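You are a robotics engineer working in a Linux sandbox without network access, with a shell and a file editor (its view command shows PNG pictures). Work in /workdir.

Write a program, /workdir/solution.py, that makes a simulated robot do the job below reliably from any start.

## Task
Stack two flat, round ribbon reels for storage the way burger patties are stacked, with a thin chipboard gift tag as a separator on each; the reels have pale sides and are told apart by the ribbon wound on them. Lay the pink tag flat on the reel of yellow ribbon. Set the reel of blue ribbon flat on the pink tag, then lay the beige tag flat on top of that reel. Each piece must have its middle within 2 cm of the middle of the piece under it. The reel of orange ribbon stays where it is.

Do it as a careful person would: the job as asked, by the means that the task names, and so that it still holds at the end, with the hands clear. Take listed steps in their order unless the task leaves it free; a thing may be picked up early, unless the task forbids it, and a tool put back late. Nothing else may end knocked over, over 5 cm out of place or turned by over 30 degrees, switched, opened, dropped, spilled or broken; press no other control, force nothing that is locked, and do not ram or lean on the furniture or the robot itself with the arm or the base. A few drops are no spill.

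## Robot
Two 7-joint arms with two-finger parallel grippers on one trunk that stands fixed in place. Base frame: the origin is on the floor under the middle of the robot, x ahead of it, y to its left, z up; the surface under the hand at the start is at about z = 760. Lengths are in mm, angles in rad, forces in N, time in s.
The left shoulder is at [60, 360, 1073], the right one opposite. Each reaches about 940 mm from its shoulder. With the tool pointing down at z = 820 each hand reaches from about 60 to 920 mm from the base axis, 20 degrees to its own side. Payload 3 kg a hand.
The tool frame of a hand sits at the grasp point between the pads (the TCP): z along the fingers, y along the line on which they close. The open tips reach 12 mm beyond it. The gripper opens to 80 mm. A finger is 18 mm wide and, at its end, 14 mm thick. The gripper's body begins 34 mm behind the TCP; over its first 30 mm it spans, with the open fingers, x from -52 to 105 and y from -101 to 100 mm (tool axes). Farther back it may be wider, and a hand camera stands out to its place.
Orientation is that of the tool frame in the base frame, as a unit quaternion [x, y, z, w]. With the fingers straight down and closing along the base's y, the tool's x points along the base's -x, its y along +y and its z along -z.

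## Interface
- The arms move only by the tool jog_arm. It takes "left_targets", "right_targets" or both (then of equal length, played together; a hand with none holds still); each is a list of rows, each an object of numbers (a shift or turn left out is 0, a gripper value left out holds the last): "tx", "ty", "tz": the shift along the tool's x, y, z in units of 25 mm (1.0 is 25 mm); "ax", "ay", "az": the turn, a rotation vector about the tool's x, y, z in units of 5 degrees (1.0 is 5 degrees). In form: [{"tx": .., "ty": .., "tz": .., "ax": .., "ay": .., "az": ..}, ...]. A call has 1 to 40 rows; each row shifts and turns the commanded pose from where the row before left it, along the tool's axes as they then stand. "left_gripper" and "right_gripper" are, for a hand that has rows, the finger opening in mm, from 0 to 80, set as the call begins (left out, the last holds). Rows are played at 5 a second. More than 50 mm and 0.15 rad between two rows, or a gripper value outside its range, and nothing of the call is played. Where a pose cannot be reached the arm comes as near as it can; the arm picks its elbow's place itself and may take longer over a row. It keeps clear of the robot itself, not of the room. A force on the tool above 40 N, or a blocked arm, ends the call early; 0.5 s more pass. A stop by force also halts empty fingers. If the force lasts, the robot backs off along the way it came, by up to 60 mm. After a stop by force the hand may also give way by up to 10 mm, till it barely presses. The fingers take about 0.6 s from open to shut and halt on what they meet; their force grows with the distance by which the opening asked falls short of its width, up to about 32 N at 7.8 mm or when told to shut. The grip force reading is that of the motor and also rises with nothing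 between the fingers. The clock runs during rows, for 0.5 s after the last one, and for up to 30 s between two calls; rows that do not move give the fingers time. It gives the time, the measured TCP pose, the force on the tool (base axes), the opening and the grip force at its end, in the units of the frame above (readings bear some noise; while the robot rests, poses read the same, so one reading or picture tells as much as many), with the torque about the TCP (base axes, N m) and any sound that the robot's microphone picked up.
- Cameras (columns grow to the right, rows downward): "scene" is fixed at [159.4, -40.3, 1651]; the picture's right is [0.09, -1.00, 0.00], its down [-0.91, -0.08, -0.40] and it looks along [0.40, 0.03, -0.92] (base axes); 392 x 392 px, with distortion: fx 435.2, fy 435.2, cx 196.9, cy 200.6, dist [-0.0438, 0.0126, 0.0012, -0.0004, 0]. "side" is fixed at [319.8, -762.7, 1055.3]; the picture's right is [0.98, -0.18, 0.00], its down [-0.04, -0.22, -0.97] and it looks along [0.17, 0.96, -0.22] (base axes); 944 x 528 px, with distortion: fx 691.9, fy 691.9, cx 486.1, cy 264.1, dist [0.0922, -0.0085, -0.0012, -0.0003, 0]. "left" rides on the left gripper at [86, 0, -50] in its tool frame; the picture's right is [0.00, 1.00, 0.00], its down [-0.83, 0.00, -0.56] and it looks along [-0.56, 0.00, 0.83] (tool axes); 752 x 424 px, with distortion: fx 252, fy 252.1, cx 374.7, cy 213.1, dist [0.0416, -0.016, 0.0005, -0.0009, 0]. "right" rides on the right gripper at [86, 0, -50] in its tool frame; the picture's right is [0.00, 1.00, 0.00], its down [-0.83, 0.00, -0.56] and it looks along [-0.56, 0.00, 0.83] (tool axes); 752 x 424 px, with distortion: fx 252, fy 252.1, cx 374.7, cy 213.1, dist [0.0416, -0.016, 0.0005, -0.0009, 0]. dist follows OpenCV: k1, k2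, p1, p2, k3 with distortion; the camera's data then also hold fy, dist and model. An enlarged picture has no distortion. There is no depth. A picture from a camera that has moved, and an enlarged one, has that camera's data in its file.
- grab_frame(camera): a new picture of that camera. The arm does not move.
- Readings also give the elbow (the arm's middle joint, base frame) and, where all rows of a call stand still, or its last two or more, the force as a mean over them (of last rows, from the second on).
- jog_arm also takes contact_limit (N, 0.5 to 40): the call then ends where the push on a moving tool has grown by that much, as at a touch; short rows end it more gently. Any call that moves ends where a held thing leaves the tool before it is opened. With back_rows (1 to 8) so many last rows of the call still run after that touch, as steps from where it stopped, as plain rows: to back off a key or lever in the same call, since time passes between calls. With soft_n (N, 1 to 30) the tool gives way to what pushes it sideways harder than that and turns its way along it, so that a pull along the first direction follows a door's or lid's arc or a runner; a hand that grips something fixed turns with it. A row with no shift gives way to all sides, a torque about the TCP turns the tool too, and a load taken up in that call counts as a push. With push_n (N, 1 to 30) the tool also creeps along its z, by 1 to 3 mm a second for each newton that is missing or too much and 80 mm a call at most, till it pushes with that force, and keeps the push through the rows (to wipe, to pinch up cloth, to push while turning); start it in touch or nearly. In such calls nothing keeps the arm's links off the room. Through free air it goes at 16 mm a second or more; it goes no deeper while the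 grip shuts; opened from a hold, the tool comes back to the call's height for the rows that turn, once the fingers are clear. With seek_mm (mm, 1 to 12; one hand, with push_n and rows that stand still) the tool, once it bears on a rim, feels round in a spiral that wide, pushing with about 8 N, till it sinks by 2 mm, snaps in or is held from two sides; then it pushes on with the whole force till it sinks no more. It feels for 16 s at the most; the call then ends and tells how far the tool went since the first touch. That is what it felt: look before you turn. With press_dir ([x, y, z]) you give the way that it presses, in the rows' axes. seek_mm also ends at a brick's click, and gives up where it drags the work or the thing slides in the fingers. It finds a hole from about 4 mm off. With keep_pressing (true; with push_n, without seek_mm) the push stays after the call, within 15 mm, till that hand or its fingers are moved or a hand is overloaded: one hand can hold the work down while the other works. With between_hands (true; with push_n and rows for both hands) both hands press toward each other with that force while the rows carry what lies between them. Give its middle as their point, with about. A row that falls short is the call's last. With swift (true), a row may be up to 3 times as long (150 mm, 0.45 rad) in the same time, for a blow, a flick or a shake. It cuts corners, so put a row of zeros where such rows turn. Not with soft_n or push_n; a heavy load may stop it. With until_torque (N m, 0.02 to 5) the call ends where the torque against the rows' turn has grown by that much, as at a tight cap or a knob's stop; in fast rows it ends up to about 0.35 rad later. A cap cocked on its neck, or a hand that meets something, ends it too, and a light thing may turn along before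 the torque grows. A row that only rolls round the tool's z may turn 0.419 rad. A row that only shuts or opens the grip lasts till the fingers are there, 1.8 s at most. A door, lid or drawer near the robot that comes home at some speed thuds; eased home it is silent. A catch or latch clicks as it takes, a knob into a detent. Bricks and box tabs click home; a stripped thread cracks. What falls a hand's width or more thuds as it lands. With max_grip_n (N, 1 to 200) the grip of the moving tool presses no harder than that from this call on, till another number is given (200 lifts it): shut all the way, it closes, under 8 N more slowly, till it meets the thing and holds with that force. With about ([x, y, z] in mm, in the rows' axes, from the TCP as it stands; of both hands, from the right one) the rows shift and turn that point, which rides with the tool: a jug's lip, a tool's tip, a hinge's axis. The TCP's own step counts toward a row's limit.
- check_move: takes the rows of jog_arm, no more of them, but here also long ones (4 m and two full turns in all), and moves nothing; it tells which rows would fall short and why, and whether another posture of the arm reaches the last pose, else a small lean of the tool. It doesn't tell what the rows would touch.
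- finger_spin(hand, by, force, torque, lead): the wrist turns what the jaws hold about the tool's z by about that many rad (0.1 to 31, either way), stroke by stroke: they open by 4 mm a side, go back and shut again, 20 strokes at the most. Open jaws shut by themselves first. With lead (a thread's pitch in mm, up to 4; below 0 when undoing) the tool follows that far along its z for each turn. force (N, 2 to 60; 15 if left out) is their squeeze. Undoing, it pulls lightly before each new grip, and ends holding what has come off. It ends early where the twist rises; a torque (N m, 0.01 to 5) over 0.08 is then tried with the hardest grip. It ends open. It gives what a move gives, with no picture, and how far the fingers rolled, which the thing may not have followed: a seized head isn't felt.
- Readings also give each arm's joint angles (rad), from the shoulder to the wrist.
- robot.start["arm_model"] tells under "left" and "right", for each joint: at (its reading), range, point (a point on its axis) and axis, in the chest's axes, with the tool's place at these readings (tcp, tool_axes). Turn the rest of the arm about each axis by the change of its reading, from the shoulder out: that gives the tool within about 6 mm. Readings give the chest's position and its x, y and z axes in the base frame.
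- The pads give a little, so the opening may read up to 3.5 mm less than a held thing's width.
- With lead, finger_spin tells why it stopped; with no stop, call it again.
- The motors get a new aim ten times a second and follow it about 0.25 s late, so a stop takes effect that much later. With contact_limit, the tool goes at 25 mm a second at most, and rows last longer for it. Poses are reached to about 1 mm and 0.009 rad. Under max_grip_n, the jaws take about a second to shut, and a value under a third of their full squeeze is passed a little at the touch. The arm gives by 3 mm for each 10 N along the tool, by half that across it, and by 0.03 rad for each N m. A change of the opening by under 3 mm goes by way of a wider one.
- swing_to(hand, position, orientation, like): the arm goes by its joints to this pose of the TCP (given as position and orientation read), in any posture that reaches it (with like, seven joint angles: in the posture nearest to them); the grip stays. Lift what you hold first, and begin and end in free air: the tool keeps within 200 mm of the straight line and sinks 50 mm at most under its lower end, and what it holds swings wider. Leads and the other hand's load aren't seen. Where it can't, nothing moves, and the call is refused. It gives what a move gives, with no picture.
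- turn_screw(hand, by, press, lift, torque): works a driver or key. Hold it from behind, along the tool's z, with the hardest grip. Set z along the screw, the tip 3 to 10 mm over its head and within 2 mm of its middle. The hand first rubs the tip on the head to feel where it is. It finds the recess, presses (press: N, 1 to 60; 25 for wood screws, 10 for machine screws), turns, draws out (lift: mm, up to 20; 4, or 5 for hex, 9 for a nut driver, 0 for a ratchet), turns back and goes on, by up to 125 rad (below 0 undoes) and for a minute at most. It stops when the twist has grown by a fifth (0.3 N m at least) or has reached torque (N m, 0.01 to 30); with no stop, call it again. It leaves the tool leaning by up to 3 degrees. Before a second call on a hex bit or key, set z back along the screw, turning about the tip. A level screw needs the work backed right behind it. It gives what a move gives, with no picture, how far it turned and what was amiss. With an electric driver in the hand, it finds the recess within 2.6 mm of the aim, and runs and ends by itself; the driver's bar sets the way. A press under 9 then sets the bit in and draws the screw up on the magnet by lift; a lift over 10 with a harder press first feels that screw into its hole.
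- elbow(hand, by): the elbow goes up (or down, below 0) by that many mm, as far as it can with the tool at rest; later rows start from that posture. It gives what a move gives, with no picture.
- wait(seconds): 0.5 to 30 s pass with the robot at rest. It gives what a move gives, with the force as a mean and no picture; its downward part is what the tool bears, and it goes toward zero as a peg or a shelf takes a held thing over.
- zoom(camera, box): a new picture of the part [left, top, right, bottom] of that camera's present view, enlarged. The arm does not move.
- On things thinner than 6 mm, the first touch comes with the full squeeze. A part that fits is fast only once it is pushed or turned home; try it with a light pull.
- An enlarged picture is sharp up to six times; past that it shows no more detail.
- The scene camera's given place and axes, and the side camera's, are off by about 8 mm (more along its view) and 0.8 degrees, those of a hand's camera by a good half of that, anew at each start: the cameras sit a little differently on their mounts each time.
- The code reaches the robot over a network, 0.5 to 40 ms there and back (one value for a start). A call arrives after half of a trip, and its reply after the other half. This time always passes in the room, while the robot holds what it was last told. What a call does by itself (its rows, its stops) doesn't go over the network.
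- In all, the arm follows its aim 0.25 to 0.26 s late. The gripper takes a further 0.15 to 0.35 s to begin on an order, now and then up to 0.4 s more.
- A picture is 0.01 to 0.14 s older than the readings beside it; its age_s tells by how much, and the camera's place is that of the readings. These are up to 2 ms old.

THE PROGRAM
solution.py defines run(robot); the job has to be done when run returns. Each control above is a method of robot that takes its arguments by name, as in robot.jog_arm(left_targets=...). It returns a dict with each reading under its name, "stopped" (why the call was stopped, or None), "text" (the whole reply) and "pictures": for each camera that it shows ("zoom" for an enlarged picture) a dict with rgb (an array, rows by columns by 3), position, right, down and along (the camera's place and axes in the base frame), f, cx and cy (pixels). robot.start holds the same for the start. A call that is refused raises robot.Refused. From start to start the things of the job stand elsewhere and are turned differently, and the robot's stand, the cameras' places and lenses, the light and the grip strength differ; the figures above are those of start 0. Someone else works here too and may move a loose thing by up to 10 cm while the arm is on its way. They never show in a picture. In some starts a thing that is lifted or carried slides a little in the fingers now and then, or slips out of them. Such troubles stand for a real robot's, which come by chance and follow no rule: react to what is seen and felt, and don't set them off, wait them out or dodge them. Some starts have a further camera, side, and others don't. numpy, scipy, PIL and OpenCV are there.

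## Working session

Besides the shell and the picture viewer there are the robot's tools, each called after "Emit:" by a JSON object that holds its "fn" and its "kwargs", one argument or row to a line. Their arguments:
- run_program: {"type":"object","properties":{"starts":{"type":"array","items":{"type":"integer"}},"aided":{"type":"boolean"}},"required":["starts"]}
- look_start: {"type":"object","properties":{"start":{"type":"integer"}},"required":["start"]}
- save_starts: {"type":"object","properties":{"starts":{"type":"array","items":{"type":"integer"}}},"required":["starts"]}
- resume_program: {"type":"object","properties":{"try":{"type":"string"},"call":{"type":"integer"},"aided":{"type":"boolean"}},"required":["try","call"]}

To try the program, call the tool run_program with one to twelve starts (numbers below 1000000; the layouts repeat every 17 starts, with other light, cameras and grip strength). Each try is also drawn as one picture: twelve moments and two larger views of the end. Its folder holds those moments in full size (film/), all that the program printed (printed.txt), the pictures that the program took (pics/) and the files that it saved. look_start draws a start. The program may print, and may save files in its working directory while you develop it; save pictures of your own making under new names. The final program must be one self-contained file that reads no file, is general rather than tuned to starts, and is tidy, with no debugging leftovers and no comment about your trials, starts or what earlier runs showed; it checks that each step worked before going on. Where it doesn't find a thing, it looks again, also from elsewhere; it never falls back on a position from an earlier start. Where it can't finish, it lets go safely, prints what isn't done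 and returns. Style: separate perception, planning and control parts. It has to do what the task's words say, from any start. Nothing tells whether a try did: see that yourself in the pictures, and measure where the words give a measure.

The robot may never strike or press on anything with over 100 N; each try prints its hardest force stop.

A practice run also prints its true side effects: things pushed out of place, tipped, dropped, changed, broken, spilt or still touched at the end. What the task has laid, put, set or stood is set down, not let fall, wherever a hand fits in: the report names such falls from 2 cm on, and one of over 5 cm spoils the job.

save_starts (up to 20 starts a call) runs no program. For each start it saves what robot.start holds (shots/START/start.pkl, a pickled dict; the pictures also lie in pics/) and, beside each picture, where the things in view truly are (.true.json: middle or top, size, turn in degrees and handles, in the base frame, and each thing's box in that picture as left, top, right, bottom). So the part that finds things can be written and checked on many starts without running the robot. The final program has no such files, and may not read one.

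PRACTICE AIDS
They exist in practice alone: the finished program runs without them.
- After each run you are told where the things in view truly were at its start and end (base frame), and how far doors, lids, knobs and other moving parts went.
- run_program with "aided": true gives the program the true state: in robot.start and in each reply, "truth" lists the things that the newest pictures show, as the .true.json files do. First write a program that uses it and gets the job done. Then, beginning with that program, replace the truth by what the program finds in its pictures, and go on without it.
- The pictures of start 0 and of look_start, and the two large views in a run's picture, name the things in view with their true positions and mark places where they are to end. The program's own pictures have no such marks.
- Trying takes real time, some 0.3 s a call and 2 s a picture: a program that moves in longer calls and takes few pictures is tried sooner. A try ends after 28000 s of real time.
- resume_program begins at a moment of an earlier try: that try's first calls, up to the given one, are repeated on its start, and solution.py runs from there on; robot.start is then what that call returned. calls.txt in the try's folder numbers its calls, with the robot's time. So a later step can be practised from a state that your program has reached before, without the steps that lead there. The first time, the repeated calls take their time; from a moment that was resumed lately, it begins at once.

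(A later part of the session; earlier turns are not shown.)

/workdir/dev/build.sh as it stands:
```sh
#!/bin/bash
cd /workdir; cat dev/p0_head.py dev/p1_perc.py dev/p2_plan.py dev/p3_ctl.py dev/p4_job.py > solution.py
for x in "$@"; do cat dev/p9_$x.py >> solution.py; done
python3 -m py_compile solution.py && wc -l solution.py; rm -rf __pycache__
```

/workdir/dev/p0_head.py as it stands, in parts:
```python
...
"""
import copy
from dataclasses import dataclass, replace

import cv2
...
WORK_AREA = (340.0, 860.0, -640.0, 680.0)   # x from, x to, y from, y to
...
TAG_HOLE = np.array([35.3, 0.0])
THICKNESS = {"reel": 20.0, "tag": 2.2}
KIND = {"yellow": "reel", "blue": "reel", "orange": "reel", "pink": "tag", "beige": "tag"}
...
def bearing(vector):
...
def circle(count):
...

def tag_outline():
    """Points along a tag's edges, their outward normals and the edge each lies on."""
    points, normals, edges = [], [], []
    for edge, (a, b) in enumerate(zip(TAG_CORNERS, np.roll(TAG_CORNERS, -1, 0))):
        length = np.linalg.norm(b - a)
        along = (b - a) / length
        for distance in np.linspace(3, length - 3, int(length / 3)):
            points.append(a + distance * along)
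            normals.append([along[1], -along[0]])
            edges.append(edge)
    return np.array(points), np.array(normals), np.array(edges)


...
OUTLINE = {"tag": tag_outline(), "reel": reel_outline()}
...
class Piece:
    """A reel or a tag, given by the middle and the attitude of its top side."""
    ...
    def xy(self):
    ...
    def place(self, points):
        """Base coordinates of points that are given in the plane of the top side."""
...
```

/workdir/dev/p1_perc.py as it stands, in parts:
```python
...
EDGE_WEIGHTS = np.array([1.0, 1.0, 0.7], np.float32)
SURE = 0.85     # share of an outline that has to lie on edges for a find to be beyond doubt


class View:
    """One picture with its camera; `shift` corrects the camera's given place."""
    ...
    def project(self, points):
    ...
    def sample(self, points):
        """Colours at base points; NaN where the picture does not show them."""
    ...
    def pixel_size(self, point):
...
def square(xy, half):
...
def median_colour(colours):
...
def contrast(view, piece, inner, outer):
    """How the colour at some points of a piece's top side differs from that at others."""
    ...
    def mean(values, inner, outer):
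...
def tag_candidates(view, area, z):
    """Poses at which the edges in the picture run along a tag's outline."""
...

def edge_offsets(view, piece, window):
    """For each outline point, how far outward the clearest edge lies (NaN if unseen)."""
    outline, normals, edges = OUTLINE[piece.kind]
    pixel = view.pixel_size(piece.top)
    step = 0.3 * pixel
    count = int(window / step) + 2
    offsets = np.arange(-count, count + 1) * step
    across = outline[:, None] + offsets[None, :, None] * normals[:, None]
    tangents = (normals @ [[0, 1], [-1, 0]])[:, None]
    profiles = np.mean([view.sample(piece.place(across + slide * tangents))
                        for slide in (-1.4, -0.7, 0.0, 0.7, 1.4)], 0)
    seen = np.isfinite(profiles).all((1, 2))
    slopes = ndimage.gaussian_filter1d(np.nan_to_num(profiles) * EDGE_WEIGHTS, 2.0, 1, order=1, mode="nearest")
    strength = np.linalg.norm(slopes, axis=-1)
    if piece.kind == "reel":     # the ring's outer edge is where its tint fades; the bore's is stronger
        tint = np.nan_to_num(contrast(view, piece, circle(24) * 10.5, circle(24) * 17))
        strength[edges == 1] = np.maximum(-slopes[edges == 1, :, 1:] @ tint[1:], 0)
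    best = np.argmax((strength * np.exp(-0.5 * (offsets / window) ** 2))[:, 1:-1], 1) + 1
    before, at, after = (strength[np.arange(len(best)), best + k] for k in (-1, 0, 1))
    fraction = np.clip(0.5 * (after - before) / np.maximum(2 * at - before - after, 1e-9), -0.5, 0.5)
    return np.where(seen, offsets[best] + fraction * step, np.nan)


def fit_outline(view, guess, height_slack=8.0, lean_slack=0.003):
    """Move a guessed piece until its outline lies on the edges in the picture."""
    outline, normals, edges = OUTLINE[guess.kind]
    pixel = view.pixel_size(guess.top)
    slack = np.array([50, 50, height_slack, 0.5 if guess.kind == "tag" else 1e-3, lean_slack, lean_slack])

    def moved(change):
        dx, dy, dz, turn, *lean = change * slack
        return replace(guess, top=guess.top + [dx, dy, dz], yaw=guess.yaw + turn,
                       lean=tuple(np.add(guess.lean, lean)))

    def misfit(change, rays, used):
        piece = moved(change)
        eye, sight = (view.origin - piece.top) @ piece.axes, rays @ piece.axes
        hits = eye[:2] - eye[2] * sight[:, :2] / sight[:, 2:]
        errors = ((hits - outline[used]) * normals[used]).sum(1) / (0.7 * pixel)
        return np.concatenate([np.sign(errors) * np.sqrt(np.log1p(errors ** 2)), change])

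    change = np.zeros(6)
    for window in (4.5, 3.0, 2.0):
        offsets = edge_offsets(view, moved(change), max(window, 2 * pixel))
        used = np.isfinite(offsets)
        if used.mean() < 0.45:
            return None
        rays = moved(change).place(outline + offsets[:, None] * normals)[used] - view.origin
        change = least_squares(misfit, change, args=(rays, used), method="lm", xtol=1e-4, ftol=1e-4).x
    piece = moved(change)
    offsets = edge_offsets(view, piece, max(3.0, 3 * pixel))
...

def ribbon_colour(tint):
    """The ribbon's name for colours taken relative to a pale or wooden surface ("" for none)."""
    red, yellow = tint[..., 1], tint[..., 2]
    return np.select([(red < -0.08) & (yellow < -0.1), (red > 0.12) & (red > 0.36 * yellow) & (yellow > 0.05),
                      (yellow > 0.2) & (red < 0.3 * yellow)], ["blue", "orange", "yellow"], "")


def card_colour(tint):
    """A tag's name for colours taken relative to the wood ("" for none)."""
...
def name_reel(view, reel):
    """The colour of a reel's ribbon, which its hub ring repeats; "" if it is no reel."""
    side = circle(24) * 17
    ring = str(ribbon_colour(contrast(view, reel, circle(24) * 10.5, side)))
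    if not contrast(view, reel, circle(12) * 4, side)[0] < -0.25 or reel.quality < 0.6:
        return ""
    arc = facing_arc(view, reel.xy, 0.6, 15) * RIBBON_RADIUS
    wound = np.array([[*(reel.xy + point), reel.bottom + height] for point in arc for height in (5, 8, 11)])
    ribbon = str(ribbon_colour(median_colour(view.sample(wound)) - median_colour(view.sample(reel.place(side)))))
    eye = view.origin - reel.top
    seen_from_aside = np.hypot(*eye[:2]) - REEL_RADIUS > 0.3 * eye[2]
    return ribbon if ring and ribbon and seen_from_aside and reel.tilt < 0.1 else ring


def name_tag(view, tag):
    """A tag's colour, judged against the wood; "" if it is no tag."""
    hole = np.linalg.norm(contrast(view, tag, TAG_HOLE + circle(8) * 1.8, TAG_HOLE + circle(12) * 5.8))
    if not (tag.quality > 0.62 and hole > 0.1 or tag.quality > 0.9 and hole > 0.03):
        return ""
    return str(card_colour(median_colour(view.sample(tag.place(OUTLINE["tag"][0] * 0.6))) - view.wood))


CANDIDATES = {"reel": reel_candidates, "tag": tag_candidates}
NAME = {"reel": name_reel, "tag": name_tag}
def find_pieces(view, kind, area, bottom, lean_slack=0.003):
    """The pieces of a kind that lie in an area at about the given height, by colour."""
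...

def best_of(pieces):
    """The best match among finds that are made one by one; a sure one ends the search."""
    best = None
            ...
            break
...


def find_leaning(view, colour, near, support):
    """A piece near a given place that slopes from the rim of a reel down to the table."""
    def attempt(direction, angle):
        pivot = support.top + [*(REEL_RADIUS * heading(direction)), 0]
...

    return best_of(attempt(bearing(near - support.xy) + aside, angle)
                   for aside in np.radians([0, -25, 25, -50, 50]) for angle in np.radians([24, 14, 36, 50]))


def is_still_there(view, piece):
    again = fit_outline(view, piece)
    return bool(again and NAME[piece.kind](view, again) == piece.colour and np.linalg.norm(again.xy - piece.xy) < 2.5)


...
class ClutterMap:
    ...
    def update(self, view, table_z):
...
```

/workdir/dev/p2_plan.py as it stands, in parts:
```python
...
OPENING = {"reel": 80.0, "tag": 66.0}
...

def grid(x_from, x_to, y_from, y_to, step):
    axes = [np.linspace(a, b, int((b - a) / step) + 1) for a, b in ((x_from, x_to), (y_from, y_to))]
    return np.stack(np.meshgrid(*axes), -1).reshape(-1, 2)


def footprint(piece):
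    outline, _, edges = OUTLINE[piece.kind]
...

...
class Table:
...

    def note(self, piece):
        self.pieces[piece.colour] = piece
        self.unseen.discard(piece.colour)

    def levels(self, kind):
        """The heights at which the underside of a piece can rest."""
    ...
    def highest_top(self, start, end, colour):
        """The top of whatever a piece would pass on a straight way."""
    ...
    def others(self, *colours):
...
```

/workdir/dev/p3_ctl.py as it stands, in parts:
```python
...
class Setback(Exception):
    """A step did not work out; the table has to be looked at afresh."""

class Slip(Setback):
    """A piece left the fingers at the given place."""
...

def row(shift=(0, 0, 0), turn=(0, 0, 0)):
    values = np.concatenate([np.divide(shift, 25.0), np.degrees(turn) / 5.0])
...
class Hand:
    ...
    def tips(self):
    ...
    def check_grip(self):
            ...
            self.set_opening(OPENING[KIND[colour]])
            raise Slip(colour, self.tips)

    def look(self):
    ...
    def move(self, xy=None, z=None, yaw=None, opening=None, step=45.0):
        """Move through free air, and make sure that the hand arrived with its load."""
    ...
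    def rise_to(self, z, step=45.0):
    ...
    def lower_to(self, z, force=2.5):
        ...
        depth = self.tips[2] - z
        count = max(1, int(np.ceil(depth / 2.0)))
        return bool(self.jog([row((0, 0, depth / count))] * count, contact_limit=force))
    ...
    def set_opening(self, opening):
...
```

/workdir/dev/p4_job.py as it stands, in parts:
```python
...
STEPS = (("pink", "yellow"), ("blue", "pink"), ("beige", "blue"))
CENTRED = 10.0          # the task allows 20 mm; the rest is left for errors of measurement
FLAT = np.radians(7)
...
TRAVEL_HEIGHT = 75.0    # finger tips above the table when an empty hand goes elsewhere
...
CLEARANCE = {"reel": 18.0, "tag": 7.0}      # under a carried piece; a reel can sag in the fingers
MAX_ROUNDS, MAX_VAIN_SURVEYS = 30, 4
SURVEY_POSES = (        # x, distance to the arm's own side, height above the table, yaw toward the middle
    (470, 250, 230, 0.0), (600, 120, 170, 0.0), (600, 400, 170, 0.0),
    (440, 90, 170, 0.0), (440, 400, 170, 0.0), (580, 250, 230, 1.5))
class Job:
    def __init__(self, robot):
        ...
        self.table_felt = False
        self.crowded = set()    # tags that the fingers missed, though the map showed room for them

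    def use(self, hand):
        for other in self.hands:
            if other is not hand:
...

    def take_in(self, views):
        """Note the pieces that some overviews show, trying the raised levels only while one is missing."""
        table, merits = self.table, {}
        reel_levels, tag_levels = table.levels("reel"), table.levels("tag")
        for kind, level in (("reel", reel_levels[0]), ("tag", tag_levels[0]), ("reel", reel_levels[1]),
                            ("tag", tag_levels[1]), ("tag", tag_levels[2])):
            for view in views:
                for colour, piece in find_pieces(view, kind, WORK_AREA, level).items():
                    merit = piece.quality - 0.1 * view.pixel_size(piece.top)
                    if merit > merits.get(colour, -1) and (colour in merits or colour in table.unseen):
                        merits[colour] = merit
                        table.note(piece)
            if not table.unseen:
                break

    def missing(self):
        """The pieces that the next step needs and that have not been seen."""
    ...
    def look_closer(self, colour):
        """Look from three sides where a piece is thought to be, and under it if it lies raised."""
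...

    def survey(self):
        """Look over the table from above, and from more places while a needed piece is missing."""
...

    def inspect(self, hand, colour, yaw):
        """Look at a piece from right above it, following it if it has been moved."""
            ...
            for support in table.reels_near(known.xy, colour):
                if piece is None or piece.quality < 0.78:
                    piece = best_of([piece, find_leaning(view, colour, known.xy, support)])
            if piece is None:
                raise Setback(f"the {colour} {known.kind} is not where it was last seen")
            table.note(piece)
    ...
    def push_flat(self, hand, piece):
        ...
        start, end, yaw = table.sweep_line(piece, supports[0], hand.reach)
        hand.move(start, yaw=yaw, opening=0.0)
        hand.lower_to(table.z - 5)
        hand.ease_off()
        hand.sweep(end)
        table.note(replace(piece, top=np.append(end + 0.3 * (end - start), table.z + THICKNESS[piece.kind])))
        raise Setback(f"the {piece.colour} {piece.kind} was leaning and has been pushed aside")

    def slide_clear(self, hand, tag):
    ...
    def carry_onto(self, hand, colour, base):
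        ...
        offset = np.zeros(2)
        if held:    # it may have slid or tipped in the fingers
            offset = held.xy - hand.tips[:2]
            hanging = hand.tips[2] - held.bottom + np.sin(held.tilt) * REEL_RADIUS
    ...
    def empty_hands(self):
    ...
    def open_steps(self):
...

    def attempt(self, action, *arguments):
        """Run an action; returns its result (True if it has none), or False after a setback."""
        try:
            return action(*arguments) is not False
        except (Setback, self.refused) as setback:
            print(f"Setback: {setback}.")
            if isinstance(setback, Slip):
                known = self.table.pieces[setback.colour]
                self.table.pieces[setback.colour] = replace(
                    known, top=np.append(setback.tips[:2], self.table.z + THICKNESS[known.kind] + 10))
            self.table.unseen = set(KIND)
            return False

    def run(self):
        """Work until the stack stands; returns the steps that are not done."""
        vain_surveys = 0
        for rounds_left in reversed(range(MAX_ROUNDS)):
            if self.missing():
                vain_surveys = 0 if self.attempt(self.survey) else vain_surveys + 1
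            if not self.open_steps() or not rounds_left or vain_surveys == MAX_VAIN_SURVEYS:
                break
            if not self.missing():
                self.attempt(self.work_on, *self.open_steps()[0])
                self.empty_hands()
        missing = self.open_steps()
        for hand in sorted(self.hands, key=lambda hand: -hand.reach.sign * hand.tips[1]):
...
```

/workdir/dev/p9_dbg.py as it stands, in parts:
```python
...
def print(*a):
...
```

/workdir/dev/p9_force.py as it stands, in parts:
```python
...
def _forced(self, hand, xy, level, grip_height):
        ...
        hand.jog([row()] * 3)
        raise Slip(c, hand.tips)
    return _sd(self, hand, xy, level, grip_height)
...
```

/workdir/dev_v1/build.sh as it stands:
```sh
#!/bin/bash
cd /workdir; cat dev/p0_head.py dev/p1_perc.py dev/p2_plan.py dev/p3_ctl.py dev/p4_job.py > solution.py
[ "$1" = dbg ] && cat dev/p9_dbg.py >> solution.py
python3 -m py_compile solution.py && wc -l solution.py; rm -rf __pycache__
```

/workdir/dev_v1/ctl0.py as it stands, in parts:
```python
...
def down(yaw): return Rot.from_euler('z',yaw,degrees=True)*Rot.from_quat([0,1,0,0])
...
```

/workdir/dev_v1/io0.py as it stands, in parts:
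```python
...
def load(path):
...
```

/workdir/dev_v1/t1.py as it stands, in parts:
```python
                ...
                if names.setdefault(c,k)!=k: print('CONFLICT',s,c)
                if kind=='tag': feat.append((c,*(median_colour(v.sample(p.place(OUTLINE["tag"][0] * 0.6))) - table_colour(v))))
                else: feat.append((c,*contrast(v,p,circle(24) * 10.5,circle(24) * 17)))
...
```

```bash
cd /workdir; python3 - <<'E'
def sub(s,a,b):
    assert s.count(a)==1,(s.count(a),a)
    return s.replace(a,b)
p='dev/p0_head.py'; s=open(p).read()
s=sub(s,'''def tag_outline():''','''def grid(x_from, x_to, y_from, y_to, step):
    axes = [np.linspace(a, b, int((b - a) / step) + 1) for a, b in ((x_from, x_to), (y_from, y_to))]
    return np.stack(np.meshgrid(*axes), -1).reshape(-1, 2)


def tag_outline():''')
open(p,'w').write(s)
p='dev/p2_plan.py'; s=open(p).read()
a=s.index('def grid('); b=s.index('def footprint(')
s=s[:a]+s[b:]
open(p,'w').write(s)

p='dev/p1_perc.py'; s=open(p).read()
s=sub(s,'''def edge_offsets(view, piece, window):
    """For each outline point, how far outward the clearest edge lies (NaN if unseen)."""''','''def edge_offsets(view, piece, window, prefer_near=True):
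    """For each outline point, how far outward the clearest edge lies (NaN if unseen)."""''')
s=sub(s,'''    best = np.argmax((strength * np.exp(-0.5 * (offsets / window) ** 2))[:, 1:-1], 1) + 1
''','''    best = np.argmax((strength * np.exp(-0.5 * prefer_near * (offsets / window) ** 2))[:, 1:-1], 1) + 1
''')
s=sub(s,'''    piece = moved(change)
    offsets = edge_offsets(view, piece, max(3.0, 3 * pixel))
    agree = np.where(np.isfinite(offsets), np.abs(offsets) < max(0.9, 0.9 * pixel), 0.45)
    return replace(piece, quality=float(np.mean([agree[edges == edge].mean() for edge in np.unique(edges)])))
''','''    return replace(moved(change), quality=match_quality(view, moved(change)))
''')
s=sub(s,'''def fit_outline(view''','''def match_quality(view, piece):
    """The share of an outline that lies on edges; a reel's rim may have the ribbon's edge beside it."""
    edges, unit = OUTLINE[piece.kind][2], max(view.pixel_size(piece.top), 1.0)
    is_reel = piece.kind == "reel"
    offsets = edge_offsets(view, piece, (3 if is_reel else 4) * unit, prefer_near=is_reel)
    agree = np.where(np.isfinite(offsets), np.abs(offsets) < 0.9 * unit, 0.4)
    return float(np.mean([agree[edges == edge].mean() for edge in np.unique(edges)]))


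def fit_outline(view''')
a=s.index('    hole = np.linalg.norm(contrast(view, tag'); b=s.index('CANDIDATES = {')
s=s[:a]+'''    hole = median_colour(view.sample(tag.place(TAG_HOLE + circle(8) * 1.5)))
    steps = np.linalg.norm(view.sample(tag.place(TAG_HOLE + circle(8) * 5.8)) - hole, axis=1)
    spots = grid(-39, 27, -22, 22, 5.5)
    face = view.sample(tag.place(spots))
    seen = np.isfinite(face[:, 0])
    if (steps > 0.08).sum() < 7 or seen.mean() < 0.3:
        return ""
    ramp = np.column_stack([np.ones(len(spots)), spots])[seen]
    blotches = np.linalg.norm(face[seen] - ramp @ np.linalg.lstsq(ramp, face[seen], rcond=None)[0], axis=1)
    colour = str(card_colour(median_colour(face) - view.wood))
    doubtful = colour == "beige" and np.percentile(blotches, 90) > 0.2    # a reel's side is beige too
    return colour if tag.quality > (0.8 if doubtful else 0.65) else ""


'''+s[b:]
s=sub(s,'''    return best_of(attempt(bearing(near - support.xy) + aside, angle)
                   for aside in np.radians([0, -25, 25, -50, 50]) for angle in np.radians([24, 14, 36, 50]))
''','''    best = best_of(attempt(bearing(near - support.xy) + aside, angle)
                   for aside in np.radians([0, -25, 25, -50, 50]) for angle in np.radians([24, 14, 36, 50]))
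    return best if best and best.quality > 0.75 else None
''')
open(p,'w').write(s)

p='dev/p3_ctl.py'; s=open(p).read()
a=s.index('class Slip('); b=s.index('def row(')
s=s[:a]+'''class Strayed(Setback):
    """A piece has moved without being held, to about the given place."""

    def __init__(self, colour, xy, how):
        super().__init__(f"the {colour} {KIND[colour]} {how}")
        self.colour, self.xy = colour, xy


'''+s[b:]
s=sub(s,'raise Slip(colour, self.tips)','raise Strayed(colour, self.tips[:2], "slipped out of the fingers")')
s=sub(s,'int(np.ceil(depth / 2.0))','int(np.ceil(depth / 1.3))')
open(p,'w').write(s)

p='dev/p4_job.py'; s=open(p).read()
s=sub(s,'MAX_ROUNDS, MAX_VAIN_SURVEYS = 30, 4','MAX_ROUNDS, MAX_VAIN_SURVEYS = 40, 2')
s=sub(s,'''        self.crowded = set()    # tags that the fingers missed, though the map showed room for them
''','''        self.crowded = set()    # tags that the fingers missed, though the map showed room for them
        self.strayed = []       # pieces that have moved without being held
        self.vain_surveys = 0
''')
a=s.index('    def take_in('); b=s.index('    def missing(')
s=s[:a]+'''    def take_in(self, views):
        """Note the unconfirmed pieces that some overviews show, on the table or else on the stack."""
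        table, merits = self.table, {}
        for raised in (False, True):
            if raised and not (self.missing() and "yellow" in table.pieces):
                break
            area = square(table.pieces["yellow"].xy, 160) if raised else WORK_AREA
            for view, kind in itertools.product(views, THICKNESS):
                for level in table.levels(kind)[1:] if raised else [table.z]:
                    for colour, piece in find_pieces(view, kind, area, level).items():
                        merit = piece.quality - 0.1 * view.pixel_size(piece.top)
                        if colour in table.unseen or merit > merits.get(colour, np.inf):
                            merits[colour] = merit
                            table.note(piece)

'''+s[b:]
a=s.index('    def survey('); b=s.index('    def inspect(')
s=s[:a]+'''    def overview(self, x, y, height, yaw):
        """Take a picture from high up with each hand."""
        table, views = self.table, []
        for hand in self.hands:
            hand.rise_to(table.z + TRAVEL_HEIGHT)
        for hand in sorted(self.hands, key=lambda hand: hand.reach.sign * hand.tips[1]):
            if y < 200:
                self.use(hand)
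            hand.move((x, hand.reach.sign * y), table.z + height, -hand.reach.sign * yaw, opening=80.0)
            views.append(hand.look())
            table.clutter.update(views[-1], table.z)
        return views

    def survey(self):
        """Look over the table, and closer and from more places while a needed piece is missing."""
        table = self.table
        table.unseen, looked_at = set(KIND), set(self.strayed)
        while self.strayed:
            self.look_closer(self.strayed.pop())
        for pose in SURVEY_POSES:
            self.take_in(self.overview(*pose))
            raised = [piece.colour for piece in sorted(table.others(*table.unseen), key=lambda piece: -piece.bottom)
                      if piece.bottom > table.z + 6]
            for colour in raised + [colour for colour in TOP_DOWN if colour in table.pieces]:
                if self.missing() and colour not in looked_at and (colour in raised or colour in table.unseen):
                    looked_at.add(colour)
                    self.look_closer(colour)
            if not self.missing():
                table.front = table.front or min(piece.xy[0] for piece in table.pieces.values())
                self.vain_surveys = 0
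                return
        self.vain_surveys += 1
        raise Setback("found no " + " and no ".join(f"{colour} {KIND[colour]}" for colour in self.missing()))

'''+s[b:]
s=sub(s,'''CENTRED = 10.0 ''','''TOP_DOWN = ("beige", "blue", "pink", "yellow")
CENTRED = 10.0 ''')
s=sub(s,'''                if piece is None or piece.quality < 0.78:
''','''                if piece is None or piece.quality < SURE and 25 < np.linalg.norm(piece.xy - support.xy) < 100:
''')
s=sub(s,'''        hand.move(start, yaw=yaw, opening=0.0)
        hand.lower_to''','''        hand.move(start, yaw=yaw, opening=0.0)
        hand.move(z=table.highest_top(start, start, piece.colour) + 30)
        hand.lower_to''') if False else s
s=sub(s,'''        table.note(replace(piece, top=np.append(end + 0.3 * (end - start), table.z + THICKNESS[piece.kind])))
        raise Setback(f"the {piece.colour} {piece.kind} was leaning and has been pushed aside")
''','''        raise Strayed(piece.colour, end + 0.3 * (end - start), "was leaning and has been pushed aside")
''')
s=sub(s,'''        if held:    # it may have slid or tipped in the fingers
''','''        if held and np.linalg.norm(held.xy - hand.tips[:2]) < 25:     # it may have slid in the fingers
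''')
a=s.index('    def attempt('); b=s.index('        missing = self.open_steps()')
s=s[:a]+'''    def attempt(self, action, *arguments):
        """Run an action; after a setback no noted place is trusted any more."""
        table = self.table
        try:
            action(*arguments)
        except (Setback, self.refused) as setback:
            print(f"Setback: {setback}.")
            if isinstance(setback, Strayed):
                known = table.pieces[setback.colour]
                table.note(replace(known, top=np.append(setback.xy, table.z + THICKNESS[known.kind] + 10)))
                self.strayed.append(setback.colour)
            table.unseen = set(KIND)

    def run(self):
        """Work until the stack stands; returns the steps that are not done."""
        for rounds_left in reversed(range(MAX_ROUNDS)):
            if self.missing():
                self.attempt(self.survey)
            if not self.open_steps() or not rounds_left or self.vain_surveys == MAX_VAIN_SURVEYS:
                break
            if not self.missing():
                self.attempt(self.work_on, *self.open_steps()[0])
                self.empty_hands()
'''+s[b:]
s=sub(s,'''        self.vain_surveys += 1
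        raise Setback("found no " + " and no ".join(f"{colour} {KIND[colour]}" for colour in self.missing()))
''','''        self.vain_surveys += 1
        print("Not found: " + ", ".join(f"the {colour} {KIND[colour]}" for colour in self.missing()) + ".")
''')
open(p,'w').write(s)
p='dev/p0_head.py'; s=open(p).read()
s=sub(s,'import copy\n','import copy\nimport itertools\n')
open(p,'w').write(s)
p='dev/p9_force.py'; s=open(p).read()
s=sub(s,'raise Slip(c, hand.tips)','raise Strayed(c, hand.tips[:2], "was let go")')
open(p,'w').write(s)
E
sed -i 's/table_colour(v)/v.wood/' dev/t1.py; dev/build.sh dbg; time python3 dev/t1.py $(seq 0 36)
```

```text
1275 solution.py
MISS 33 left tag (677.0, 199.0, 761.0) [403.39 197.36]
reel 140 [0.73 0.74 0.8  0.8  0.84 0.87 0.89 0.9  0.9  0.9  0.91 0.91 0.92 0.92 0.92]
tag 114 [0.69 0.73 0.75 0.78 0.78 0.79 0.79 0.81 0.83 0.83 0.85 0.87 0.88 0.88 0.88]
yellow 61 [-0.26  0.04  0.22] [-0.17  0.06  0.41] [-0.12  0.08  0.66] r/y [0.12 0.2 ] r-y [-0.57 -0.18]
blue 42 [-0.5  -0.38 -0.38] [-0.37 -0.22 -0.26] [-0.26 -0.11 -0.16] r/y [0.67 1.11] r-y [-0.04  0.07]
orange 37 [-0.35  0.18  0.12] [-0.27  0.23  0.2 ] [-0.21  0.33  0.36] r/y [0.93 1.46] r-y [-0.03  0.06]
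pink 62 [-0.38  0.08 -0.28] [ 0.15  0.1  -0.26] [ 0.3   0.13 -0.22] r/y [-0.61 -0.29] r-y [0.33 0.38]
beige 52 [-0.12 -0.03 -0.03] [ 0.15 -0.01 -0.01] [0.41 0.02 0.02] r/y [-2.13  4.14] r-y [-0.02  0.02]
real	5m50.743s
user	5m12.455s
sys	0m16.987s
```

```bash
cd /workdir; python3 - <<'E'
import sys; sys.path.insert(0,'dev')
from t5 import *
from PIL import Image
f='shots/33/pics/000_left.png'; v=View(load(f))
for g in tag_candidates(v,WORK_AREA,762.2):
    p=fit_outline(v,g); print(g.top,np.degrees(g.yaw).round(), p and (p.top.round(),round(p.quality,2),name_tag(v,p)))
p=fit_outline(v,Piece('tag',np.array([677,199,762.]),-np.pi/2)); print(p, name_tag(v,p))
Image.open(f).crop((250,100,550,290)).resize((900,570),Image.BICUBIC).save('m1.png')
E
```

```text
[608.    2.  762.2] 270.0 (array([610.,  -1., 759.]), 0.96, 'pink')
[678.  196.  762.2] 270.0 (array([676., 196., 766.]), 0.58, '')
[ 812.  -262.   762.2] 264.0 (array([ 802., -250.,  770.]), 0.47, '')
[ 828.  -246.   762.2] 354.0 (array([ 810., -224.,  780.]), 0.43, '')
[508.  -98.  762.2] 264.0 (array([508., -93., 768.]), 0.47, '')
[ 808.  -312.   762.2] 84.0 (array([ 787., -280.,  783.]), 0.4, '')
Piece(kind='tag', top=array([672.8375228 , 194.29354938, 772.19291792]), yaw=np.float64(-1.5689034628288534), lean=(np.float64(-0.00046077051755699704), np.float64(-0.0029647916901133606)), colour='', quality=0.6666666666666666) 
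```

View /workdir/m1.png

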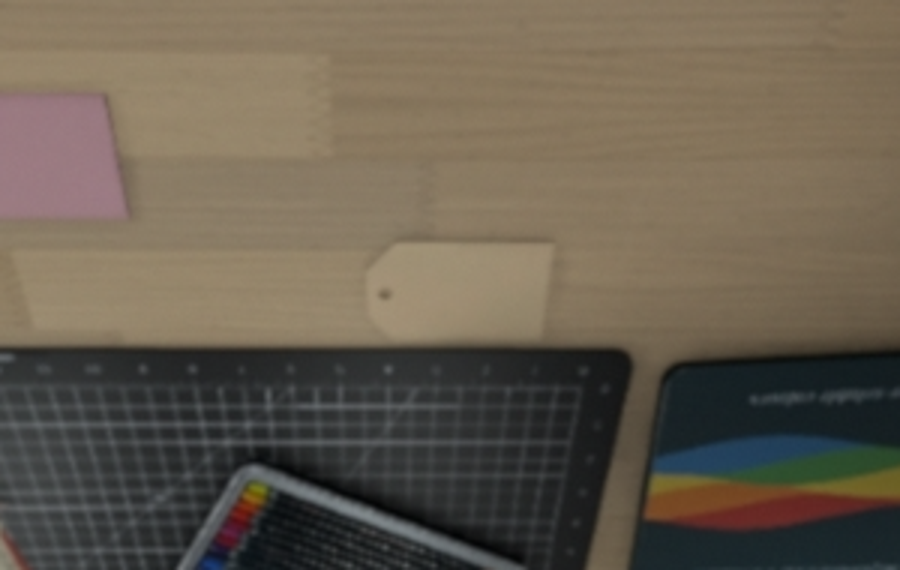

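```bash
cd /workdir; python3 - <<'E'
def sub(s,a,b):
    assert s.count(a)==1,(s.count(a),a)
    return s.replace(a,b)
p='dev/p1_perc.py'; s=open(p).read()
s=sub(s,'''def fit_outline(view, guess, height_slack=8.0, lean_slack=0.003):''','''def fit_outline(view, guess, lean_slack=0.003):''')
s=sub(s,'np.array([50, 50, height_slack, 0.5','np.array([50, 50, 8, 0.5')
a=s.index('    change = np.zeros(6)\n'); b=s.index('def ribbon_colour')
s=s[:a]+'''    def settle(windows):
        change = np.zeros(6)
        for window in windows:
            offsets = edge_offsets(view, moved(change), window * max(pixel, 1.0))
            used = np.isfinite(offsets)
            if used.mean() < 0.45:
                return None
            rays = moved(change).place(outline + offsets[:, None] * normals)[used] - view.origin
            change = least_squares(misfit, change, args=(rays, used), method="lm", xtol=1e-4, ftol=1e-4).x
        return replace(moved(change), quality=match_quality(view, moved(change)))

    # A wide search mends a poor guess; a narrow one is not drawn off by a stronger edge close by.
    return best_of(map(settle, ((4.5, 3.0, 2.0), (1.6, 1.6))))


'''+s[b:]
s=sub(s,'window * max(pixel, 1.0))','max(window, 1.6 * pixel))')
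a=s.index('def best_of('); b=s.index('def find_leaning(')
bo=s[a:b]; s=s[:a]+s[b:]
s=sub(s,'def edge_offsets(',bo+'def edge_offsets(')
open(p,'w').write(s)
E
python3 - <<'E'
import sys; sys.path.insert(0,'dev')
from t5 import *
f='shots/33/pics/000_left.png'; v=View(load(f))
for g in tag_candidates(v,WORK_AREA,762.2):
    p=fit_outline(v,g); print(g.top,np.degrees(g.yaw).round(), p and (p.top.round(),round(p.quality,2),name_tag(v,p)))
E
dev/build.sh dbg force
```

```text
[608.    2.  762.2] 270.0 (array([610.,  -1., 760.]), 0.96, 'pink')
[678.  196.  762.2] 270.0 (array([674., 195., 770.]), 0.65, '')
[ 812.  -262.   762.2] 264.0 (array([ 802., -250.,  770.]), 0.46, '')
[ 828.  -246.   762.2] 354.0 (array([ 813., -227.,  777.]), 0.42, '')
[508.  -98.  762.2] 264.0 (array([508., -96., 765.]), 0.49, '')
[ 808.  -312.   762.2] 84.0 (array([ 789., -284.,  780.]), 0.39, '')
1295 solution.py
```

```bash
cd /workdir; python3 - <<'E'
import sys; sys.path.insert(0,'dev')
from t5 import *
from PIL import Image, ImageDraw
np.set_printoptions(precision=1,suppress=True,linewidth=200)
f='shots/33/pics/000_left.png'; v=View(load(f))
im=Image.open(f).crop((350,160,460,230)).resize((1100,700),Image.BICUBIC); D=ImageDraw.Draw(im)
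g=tag_candidates(v,WORK_AREA,762.2)[1]; p=fit_outline(v,g); print(v.pixel_size(p.top))
for q,c in ((g,'red'),(p,'blue')):
    for uv in (v.project(q.place(OUTLINE['tag'][0]))-[350,160]+0.5)*10: D.ellipse([*(uv-2),*(uv+2)],fill=c)
o=edge_offsets(v,g,2); e=OUTLINE['tag'][2]
for k in range(6): print(k,o[e==k])
im.save('m1.png')
E
```

```text
1.4421292806374852
0 [-0.5 -0.4 -0.5 -0.6 -0.7 -0.7 -1.1 -1.1]
1 [-1.6 -1.1 -0.7 -1.1 -0.7 -0.1]
2 [1.1 1.1 1.1 1.1 1.1 1.1 1.1 1.1 1.1 1.1 1.1 1.1 1.1 1.1 1.1 1.1 1.1 1.1 1.1 1.1 1.1 1.1 1.1 1.1]
3 [0.7 0.7 0.7 0.5 0.4 0.4 0.4 0.2 0.5 0.5 0.2 0.2 0.2 0.2 0.4 0.5 0.2 0.2]
4 [0.7 0.7 0.7 0.7 0.7 0.7 0.7 0.7 0.7 0.7 0.7 0.7 0.7 0.7 1.  1.  1.  1.1 1.1 1.1 1.1 1.1 1.1 1.1]
5 [0.4 0.5 0.4 0.4 0.2 0.1]
```

View /workdir/m1.png

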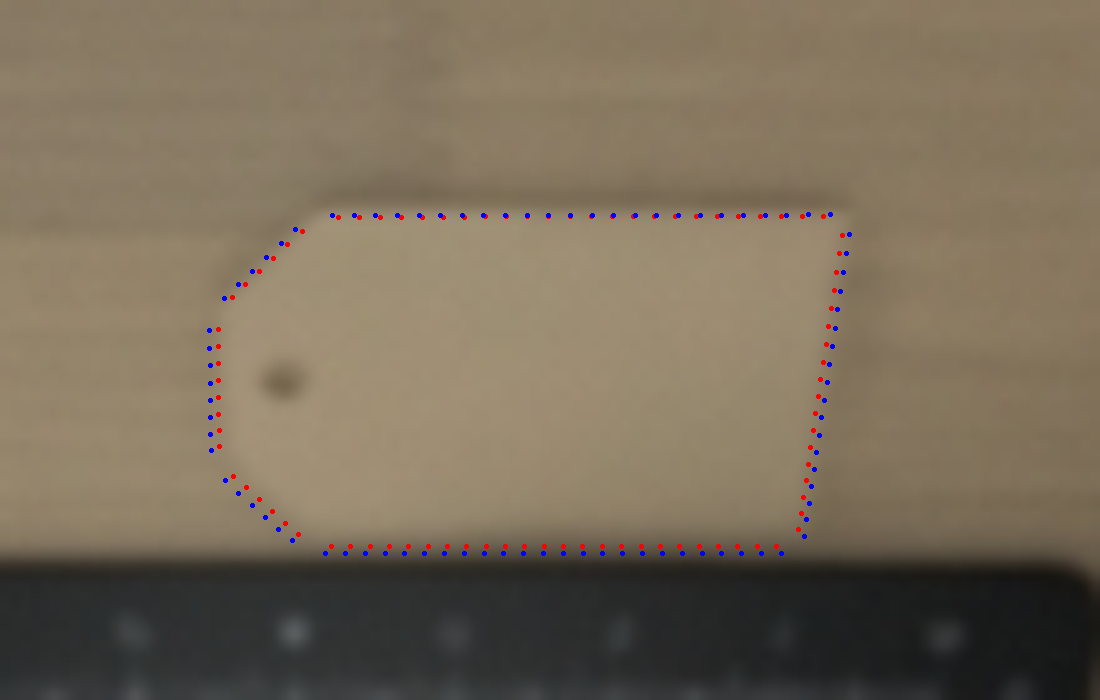

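```bash
cd /workdir; python3 - <<'E'
def sub(s,a,b):
    assert s.count(a)==1,(s.count(a),a)
    return s.replace(a,b)
p='dev/p1_perc.py'; s=open(p).read()
a=s.index('    best = np.argmax((strength * np.exp'); b=s.index('def match_quality')
s=s[:a]+'''    before, at, after = strength[:, :-2], strength[:, 1:-1], strength[:, 2:]
    crests = offsets[1:-1] + 0.5 * step * (after - before) / np.maximum(2 * at - before - after, 1e-9)
    merit = at * (at >= np.maximum(before, after)) * np.exp(-0.5 * prefer_near * (offsets[1:-1] / window) ** 2)
    return np.where(seen & merit.any(1), crests[np.arange(len(merit)), np.argmax(merit, 1)], np.nan)


'''+s[b:]
s=sub(s,'lies (NaN if unseen)','lies (NaN if none is seen)')
open(p,'w').write(s)
E
python3 - <<'E'
import sys; sys.path.insert(0,'dev')
from t5 import *
f='shots/33/pics/000_left.png'; v=View(load(f))
for g in tag_candidates(v,WORK_AREA,762.2):
    p=fit_outline(v,g); print(g.top,np.degrees(g.yaw).round(), p and (p.top.round(),round(p.quality,2),name_tag(v,p)))
E
time python3 dev/t1.py $(seq 0 36)
```

```text
[608.    2.  762.2] 270.0 (array([610.,  -1., 759.]), 0.96, 'pink')
[678.  196.  762.2] 270.0 (array([674., 195., 770.]), 0.65, '')
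[ 812.  -262.   762.2] 264.0 (array([ 802., -249.,  771.]), 0.47, '')
[ 828.  -246.   762.2] 354.0 (array([ 810., -223.,  781.]), 0.43, '')
[508.  -98.  762.2] 264.0 (array([508., -96., 765.]), 0.5, '')
[ 808.  -312.   762.2] 84.0 (array([ 790., -286.,  779.]), 0.38, '')
MISS 33 left tag (677.0, 199.0, 761.0) [403.39 197.36]
reel 140 [0.73 0.74 0.8  0.82 0.84 0.85 0.88 0.89 0.9  0.9  0.9  0.91 0.91 0.92 0.92]
tag 114 [0.69 0.73 0.75 0.77 0.78 0.78 0.79 0.81 0.83 0.83 0.85 0.87 0.88 0.88 0.88]
yellow 61 [-0.26  0.04  0.22] [-0.17  0.06  0.41] [-0.12  0.08  0.66] r/y [0.12 0.2 ] r-y [-0.57 -0.18]
blue 42 [-0.5  -0.38 -0.38] [-0.37 -0.22 -0.26] [-0.26 -0.11 -0.16] r/y [0.67 1.11] r-y [-0.04  0.07]
orange 37 [-0.35  0.18  0.12] [-0.27  0.23  0.2 ] [-0.21  0.33  0.36] r/y [0.93 1.46] r-y [-0.03  0.06]
pink 62 [-0.38  0.08 -0.28] [ 0.15  0.1  -0.26] [ 0.3   0.13 -0.22] r/y [-0.61 -0.29] r-y [0.33 0.38]
beige 52 [-0.12 -0.03 -0.03] [ 0.15 -0.01 -0.01] [0.41 0.02 0.02] r/y [-2.13  4.18] r-y [-0.02  0.02]
real	5m21.620s
user	4m56.143s
sys	0m14.878s
```

```bash
cd /workdir; python3 - <<'E'
def sub(s,a,b):
    assert s.count(a)==1,(s.count(a),a)
    return s.replace(a,b)
p='dev/p1_perc.py'; s=open(p).read()
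s=sub(s,'''SURE = 0.85     # share of an outline that has to lie on edges for a find to be beyond doubt
''','''POSSIBLE, LIKELY, SURE = 0.58, 0.7, 0.85    # grades of a find, as the share of its outline that lies on edges
''')
s=sub(s,'or reel.quality < 0.6:','or reel.quality < POSSIBLE:')
s=sub(s,'(0.8 if doubtful else 0.65)','(0.8 if doubtful else POSSIBLE)')
s=sub(s,'''    return bool(again and NAME[piece.kind](view, again) == piece.colour and np.linalg.norm(again.xy - piece.xy) < 2.5)''',
'''    return bool(again and NAME[piece.kind](view, again) == piece.colour
                and np.linalg.norm(again.xy - piece.xy) < 2.5)''')
open(p,'w').write(s)
p='dev/p4_job.py'; s=open(p).read()
s=sub(s,'''        """Note the unconfirmed pieces that some overviews show, on the table or else on the stack."""
        table, merits = self.table, {}
''','''        """Note the unconfirmed pieces that some overviews show, on the table or else on the stack."""
        table, merits = self.table, dict.fromkeys(self.table.unseen, 0.0)
''')
s=sub(s,'''                        if colour in table.unseen or merit > merits.get(colour, np.inf):
                            merits[colour] = merit
                            table.note(piece)
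''','''                        if merit > merits.get(colour, np.inf):
                            merits[colour] = merit
                            table.note(piece, confirmed=piece.quality > LIKELY)
''')
a=s.index('        table.unseen, looked_at = set(KIND), set(self.strayed)'); b=s.index('            if not self.missing():\n                table.front')
s=s[:a]+'''        table.unseen = set(KIND)
        looked_at = {colour: table.pieces[colour].xy for colour in self.strayed}
        while self.strayed:
            self.look_closer(self.strayed.pop())
        for pose in SURVEY_POSES:
            self.take_in(self.overview(*pose))
            for colour in table.worth_a_closer_look():
                xy = table.pieces[colour].xy
                if self.missing() and np.linalg.norm(xy - looked_at.get(colour, np.inf)) > 20:
                    looked_at[colour] = xy
                    self.look_closer(colour)
'''+s[b:]
s=sub(s,'''TOP_DOWN = ("beige", "blue", "pink", "yellow")
''','')
s=sub(s,'''            if piece is None:
                raise Setback(f"the {colour} {known.kind} is not where''','''            if piece is None or piece.quality < LIKELY:
                raise Setback(f"the {colour} {known.kind} is not where''')
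open(p,'w').write(s)
p='dev/p2_plan.py'; s=open(p).read()
s=sub(s,'''    def note(self, piece):
        self.pieces[piece.colour] = piece
        self.unseen.discard(piece.colour)
''','''    def note(self, piece, confirmed=True):
        self.pieces[piece.colour] = piece
        self.unseen = self.unseen - {piece.colour} if confirmed else self.unseen | {piece.colour}

    def worth_a_closer_look(self):
        """Raised pieces, which may hide others, and then the unconfirmed ones; both from the top down."""
        for piece in sorted(self.others(*self.unseen), key=lambda piece: -piece.bottom):
            if piece.bottom > self.z + 6:
                yield piece.colour
        for colour in ("beige", "blue", "pink", "yellow"):
            if colour in self.unseen and colour in self.pieces:
                yield colour
''')
open(p,'w').write(s)
E
cat > dev/p9_force.py <<'E'

# ---- DEV ONLY: let pieces go off-centre to practise the recoveries (offsets in the base frame)
FORCED = {'pink': [(20, 42)], 'blue': [(-5, -47)], 'beige': [(0, 46), (-22, 20)]}
_sd = Job.set_down
def _forced(self, hand, xy, level, grip_height):
    c = hand.holding
    if level > self.table.z + 5 and FORCED.get(c):
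        off = FORCED[c].pop(0)
        hand.move(xy + off, step=35.0)
        print('Setback FORCED', c, off)
        hand.holding = None
        hand.set_opening(OPENING[KIND[c]])
        raise Strayed(c, hand.tips[:2], "was let go")
    return _sd(self, hand, xy, level, grip_height)
Job.set_down = _forced
E
dev/build.sh dbg force
```

```text
1303 solution.py
```

Emit:
{"fn": "run_program", "kwargs": {
  "starts": [33,7],
  "aided": true
}}

```text
start 33: the program ran to its end; ended at 1497 s after 399 calls; force stops 0; side effects: gift tag on the floor; ribbon reel yellow was pushed out of place; gift tag was dropped, not set down; picture: runs/009_start33/film.png
truly, at the start (base frame, mm): chipboard gift tag middle [610.0, 3.0, 761.0], turned -90.0 degrees; ribbon reel middle [506.0, -87.0, 769.0], turned 20.0 degrees; ribbon reel middle [543.0, -240.0, 769.0], turned -57.0 degrees; chipboard gift tag middle [677.0, 199.0, 761.0], turned -90.0 degrees; ribbon reel middle [615.0, -370.0, 769.0], turned -90.0 degrees; brush cap middle [750.0, -357.0, 768.0], turned 10.0 degrees; lemon pencil middle [838.0, 164.0, 769.0], turned -119.0 degrees; yellow pencil middle [845.0, 159.0, 769.0], turned -119.0 degrees; orange pencil middle [852.0, 155.0, 769.0], turned -119.0 degrees; scarlet pencil middle [859.0, 151.0, 769.0], turned -119.0 degrees; cherry pencil middle [867.0, 147.0, 769.0], turned -119.0 degrees; mixing saucer middle [775.0, -490.0, 768.0], turned -90.0 degrees; magenta pencil middle [874.0, 143.0, 769.0], turned -119.0 degrees; water brush middle [812.0, -128.0, 769.0], turned -89.0 degrees; crimson pencil middle [881.0, 140.0, 769.0], turned -119.0 degrees; violet pencil middle [888.0, 134.0, 769.0], turned -119.0 degrees
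truly, at the end (base frame, mm): chipboard gift tag middle [431.0, -56.0, 781.0], turned -129.0 degrees; ribbon reel middle [433.0, -56.0, 769.0], turned 4.0 degrees; ribbon reel middle [432.0, -55.0, 792.0], turned -132.0 degrees; chipboard gift tag middle [557.0, 129.0, 1.0], turned -1.0 degrees; ribbon reel middle [615.0, -370.0, 769.0], turned -90.0 degrees; sponge middle [760.0, -620.0, 776.0]; mixing saucer middle [775.0, -490.0, 768.0], turned -90.0 degrees; brush cap middle [750.0, -357.0, 768.0], turned 10.0 degrees
Setback FORCED pink (20, 42)
Setback: the pink tag was let go.
Setback: the pink tag was leaning and has been pushed aside.
Setback FORCED blue (-5, -47)
Setback: the blue reel was let go.
Setback: the blue reel was leaning and has been pushed aside.
Setback: the pink tag was leaning and has been pushed aside.
Setback: the pink tag was leaning and has been pushed aside.
Setback: the blue reel slipped out of the fingers.
Setback: the blue reel slipped out of the fingers.
Setback: the blue reel slipped out of the fingers.
Setback: the beige tag slipped out of the fingers.
Setback FORCED beige (0, 46)
Setback: the beige tag was let go.
Not found: the beige tag.
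Not found: the beige tag.
Not done: the beige tag is not seen lying centred on the blue reel.

start 7: the program ran to its end; ended at 883 s after 206 calls; force stops 0; side effects: gift tag doesn't lie flat; picture: runs/009_start7/film.png
truly, at the start (base frame, mm): chipboard gift tag middle [612.0, 82.0, 761.0], turned -90.0 degrees; ribbon reel middle [641.0, -43.0, 769.0], turned 110.0 degrees; ribbon reel middle [530.0, -310.0, 769.0], turned 36.0 degrees; chipboard gift tag middle [672.0, 191.0, 761.0], turned -90.0 degrees; ribbon reel middle [665.0, -370.0, 769.0], turned -90.0 degrees; brush cap middle [800.0, -357.0, 768.0], turned 10.0 degrees; water brush middle [862.0, -128.0, 769.0], turned -89.0 degrees; mixing saucer middle [825.0, -490.0, 768.0], turned -90.0 degrees; lemon pencil middle [888.0, 164.0, 769.0], turned -119.0 degrees; yellow pencil middle [895.0, 159.0, 769.0], turned -119.0 degrees; orange pencil middle [902.0, 155.0, 769.0], turned -119.0 degrees
truly, at the end (base frame, mm): chipboard gift tag middle [598.0, -60.0, 776.0], turned -43.0 degrees; ribbon reel middle [641.0, -43.0, 769.0], turned 111.0 degrees; ribbon reel middle [605.0, -135.0, 769.0], turned -23.0 degrees; chipboard gift tag middle [672.0, 191.0, 761.0], turned -90.0 degrees; ribbon reel middle [665.0, -370.0, 769.0], turned -90.0 degrees; sponge middle [810.0, -620.0, 776.0]
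Setback: the pink tag slipped out of the fingers.
Setback FORCED pink (20, 42)
Setback: the pink tag was let go.
Setback: the pink tag was leaning and has been pushed aside.
Setback: the pink tag was leaning and has been pushed aside.
Setback FORCED blue (-5, -47)
Setback: the blue reel was let go.
Setback: the blue reel was leaning and has been pushed aside.
Setback: the blue reel was leaning and has been pushed aside.
Not found: the pink tag.
Not found: the pink tag.
Not done: the pink tag is not seen lying centred on the yellow reel.
Not done: the blue reel is not seen lying centred on the pink tag.
Not done: the beige tag is not seen lying centred on the blue reel.
```

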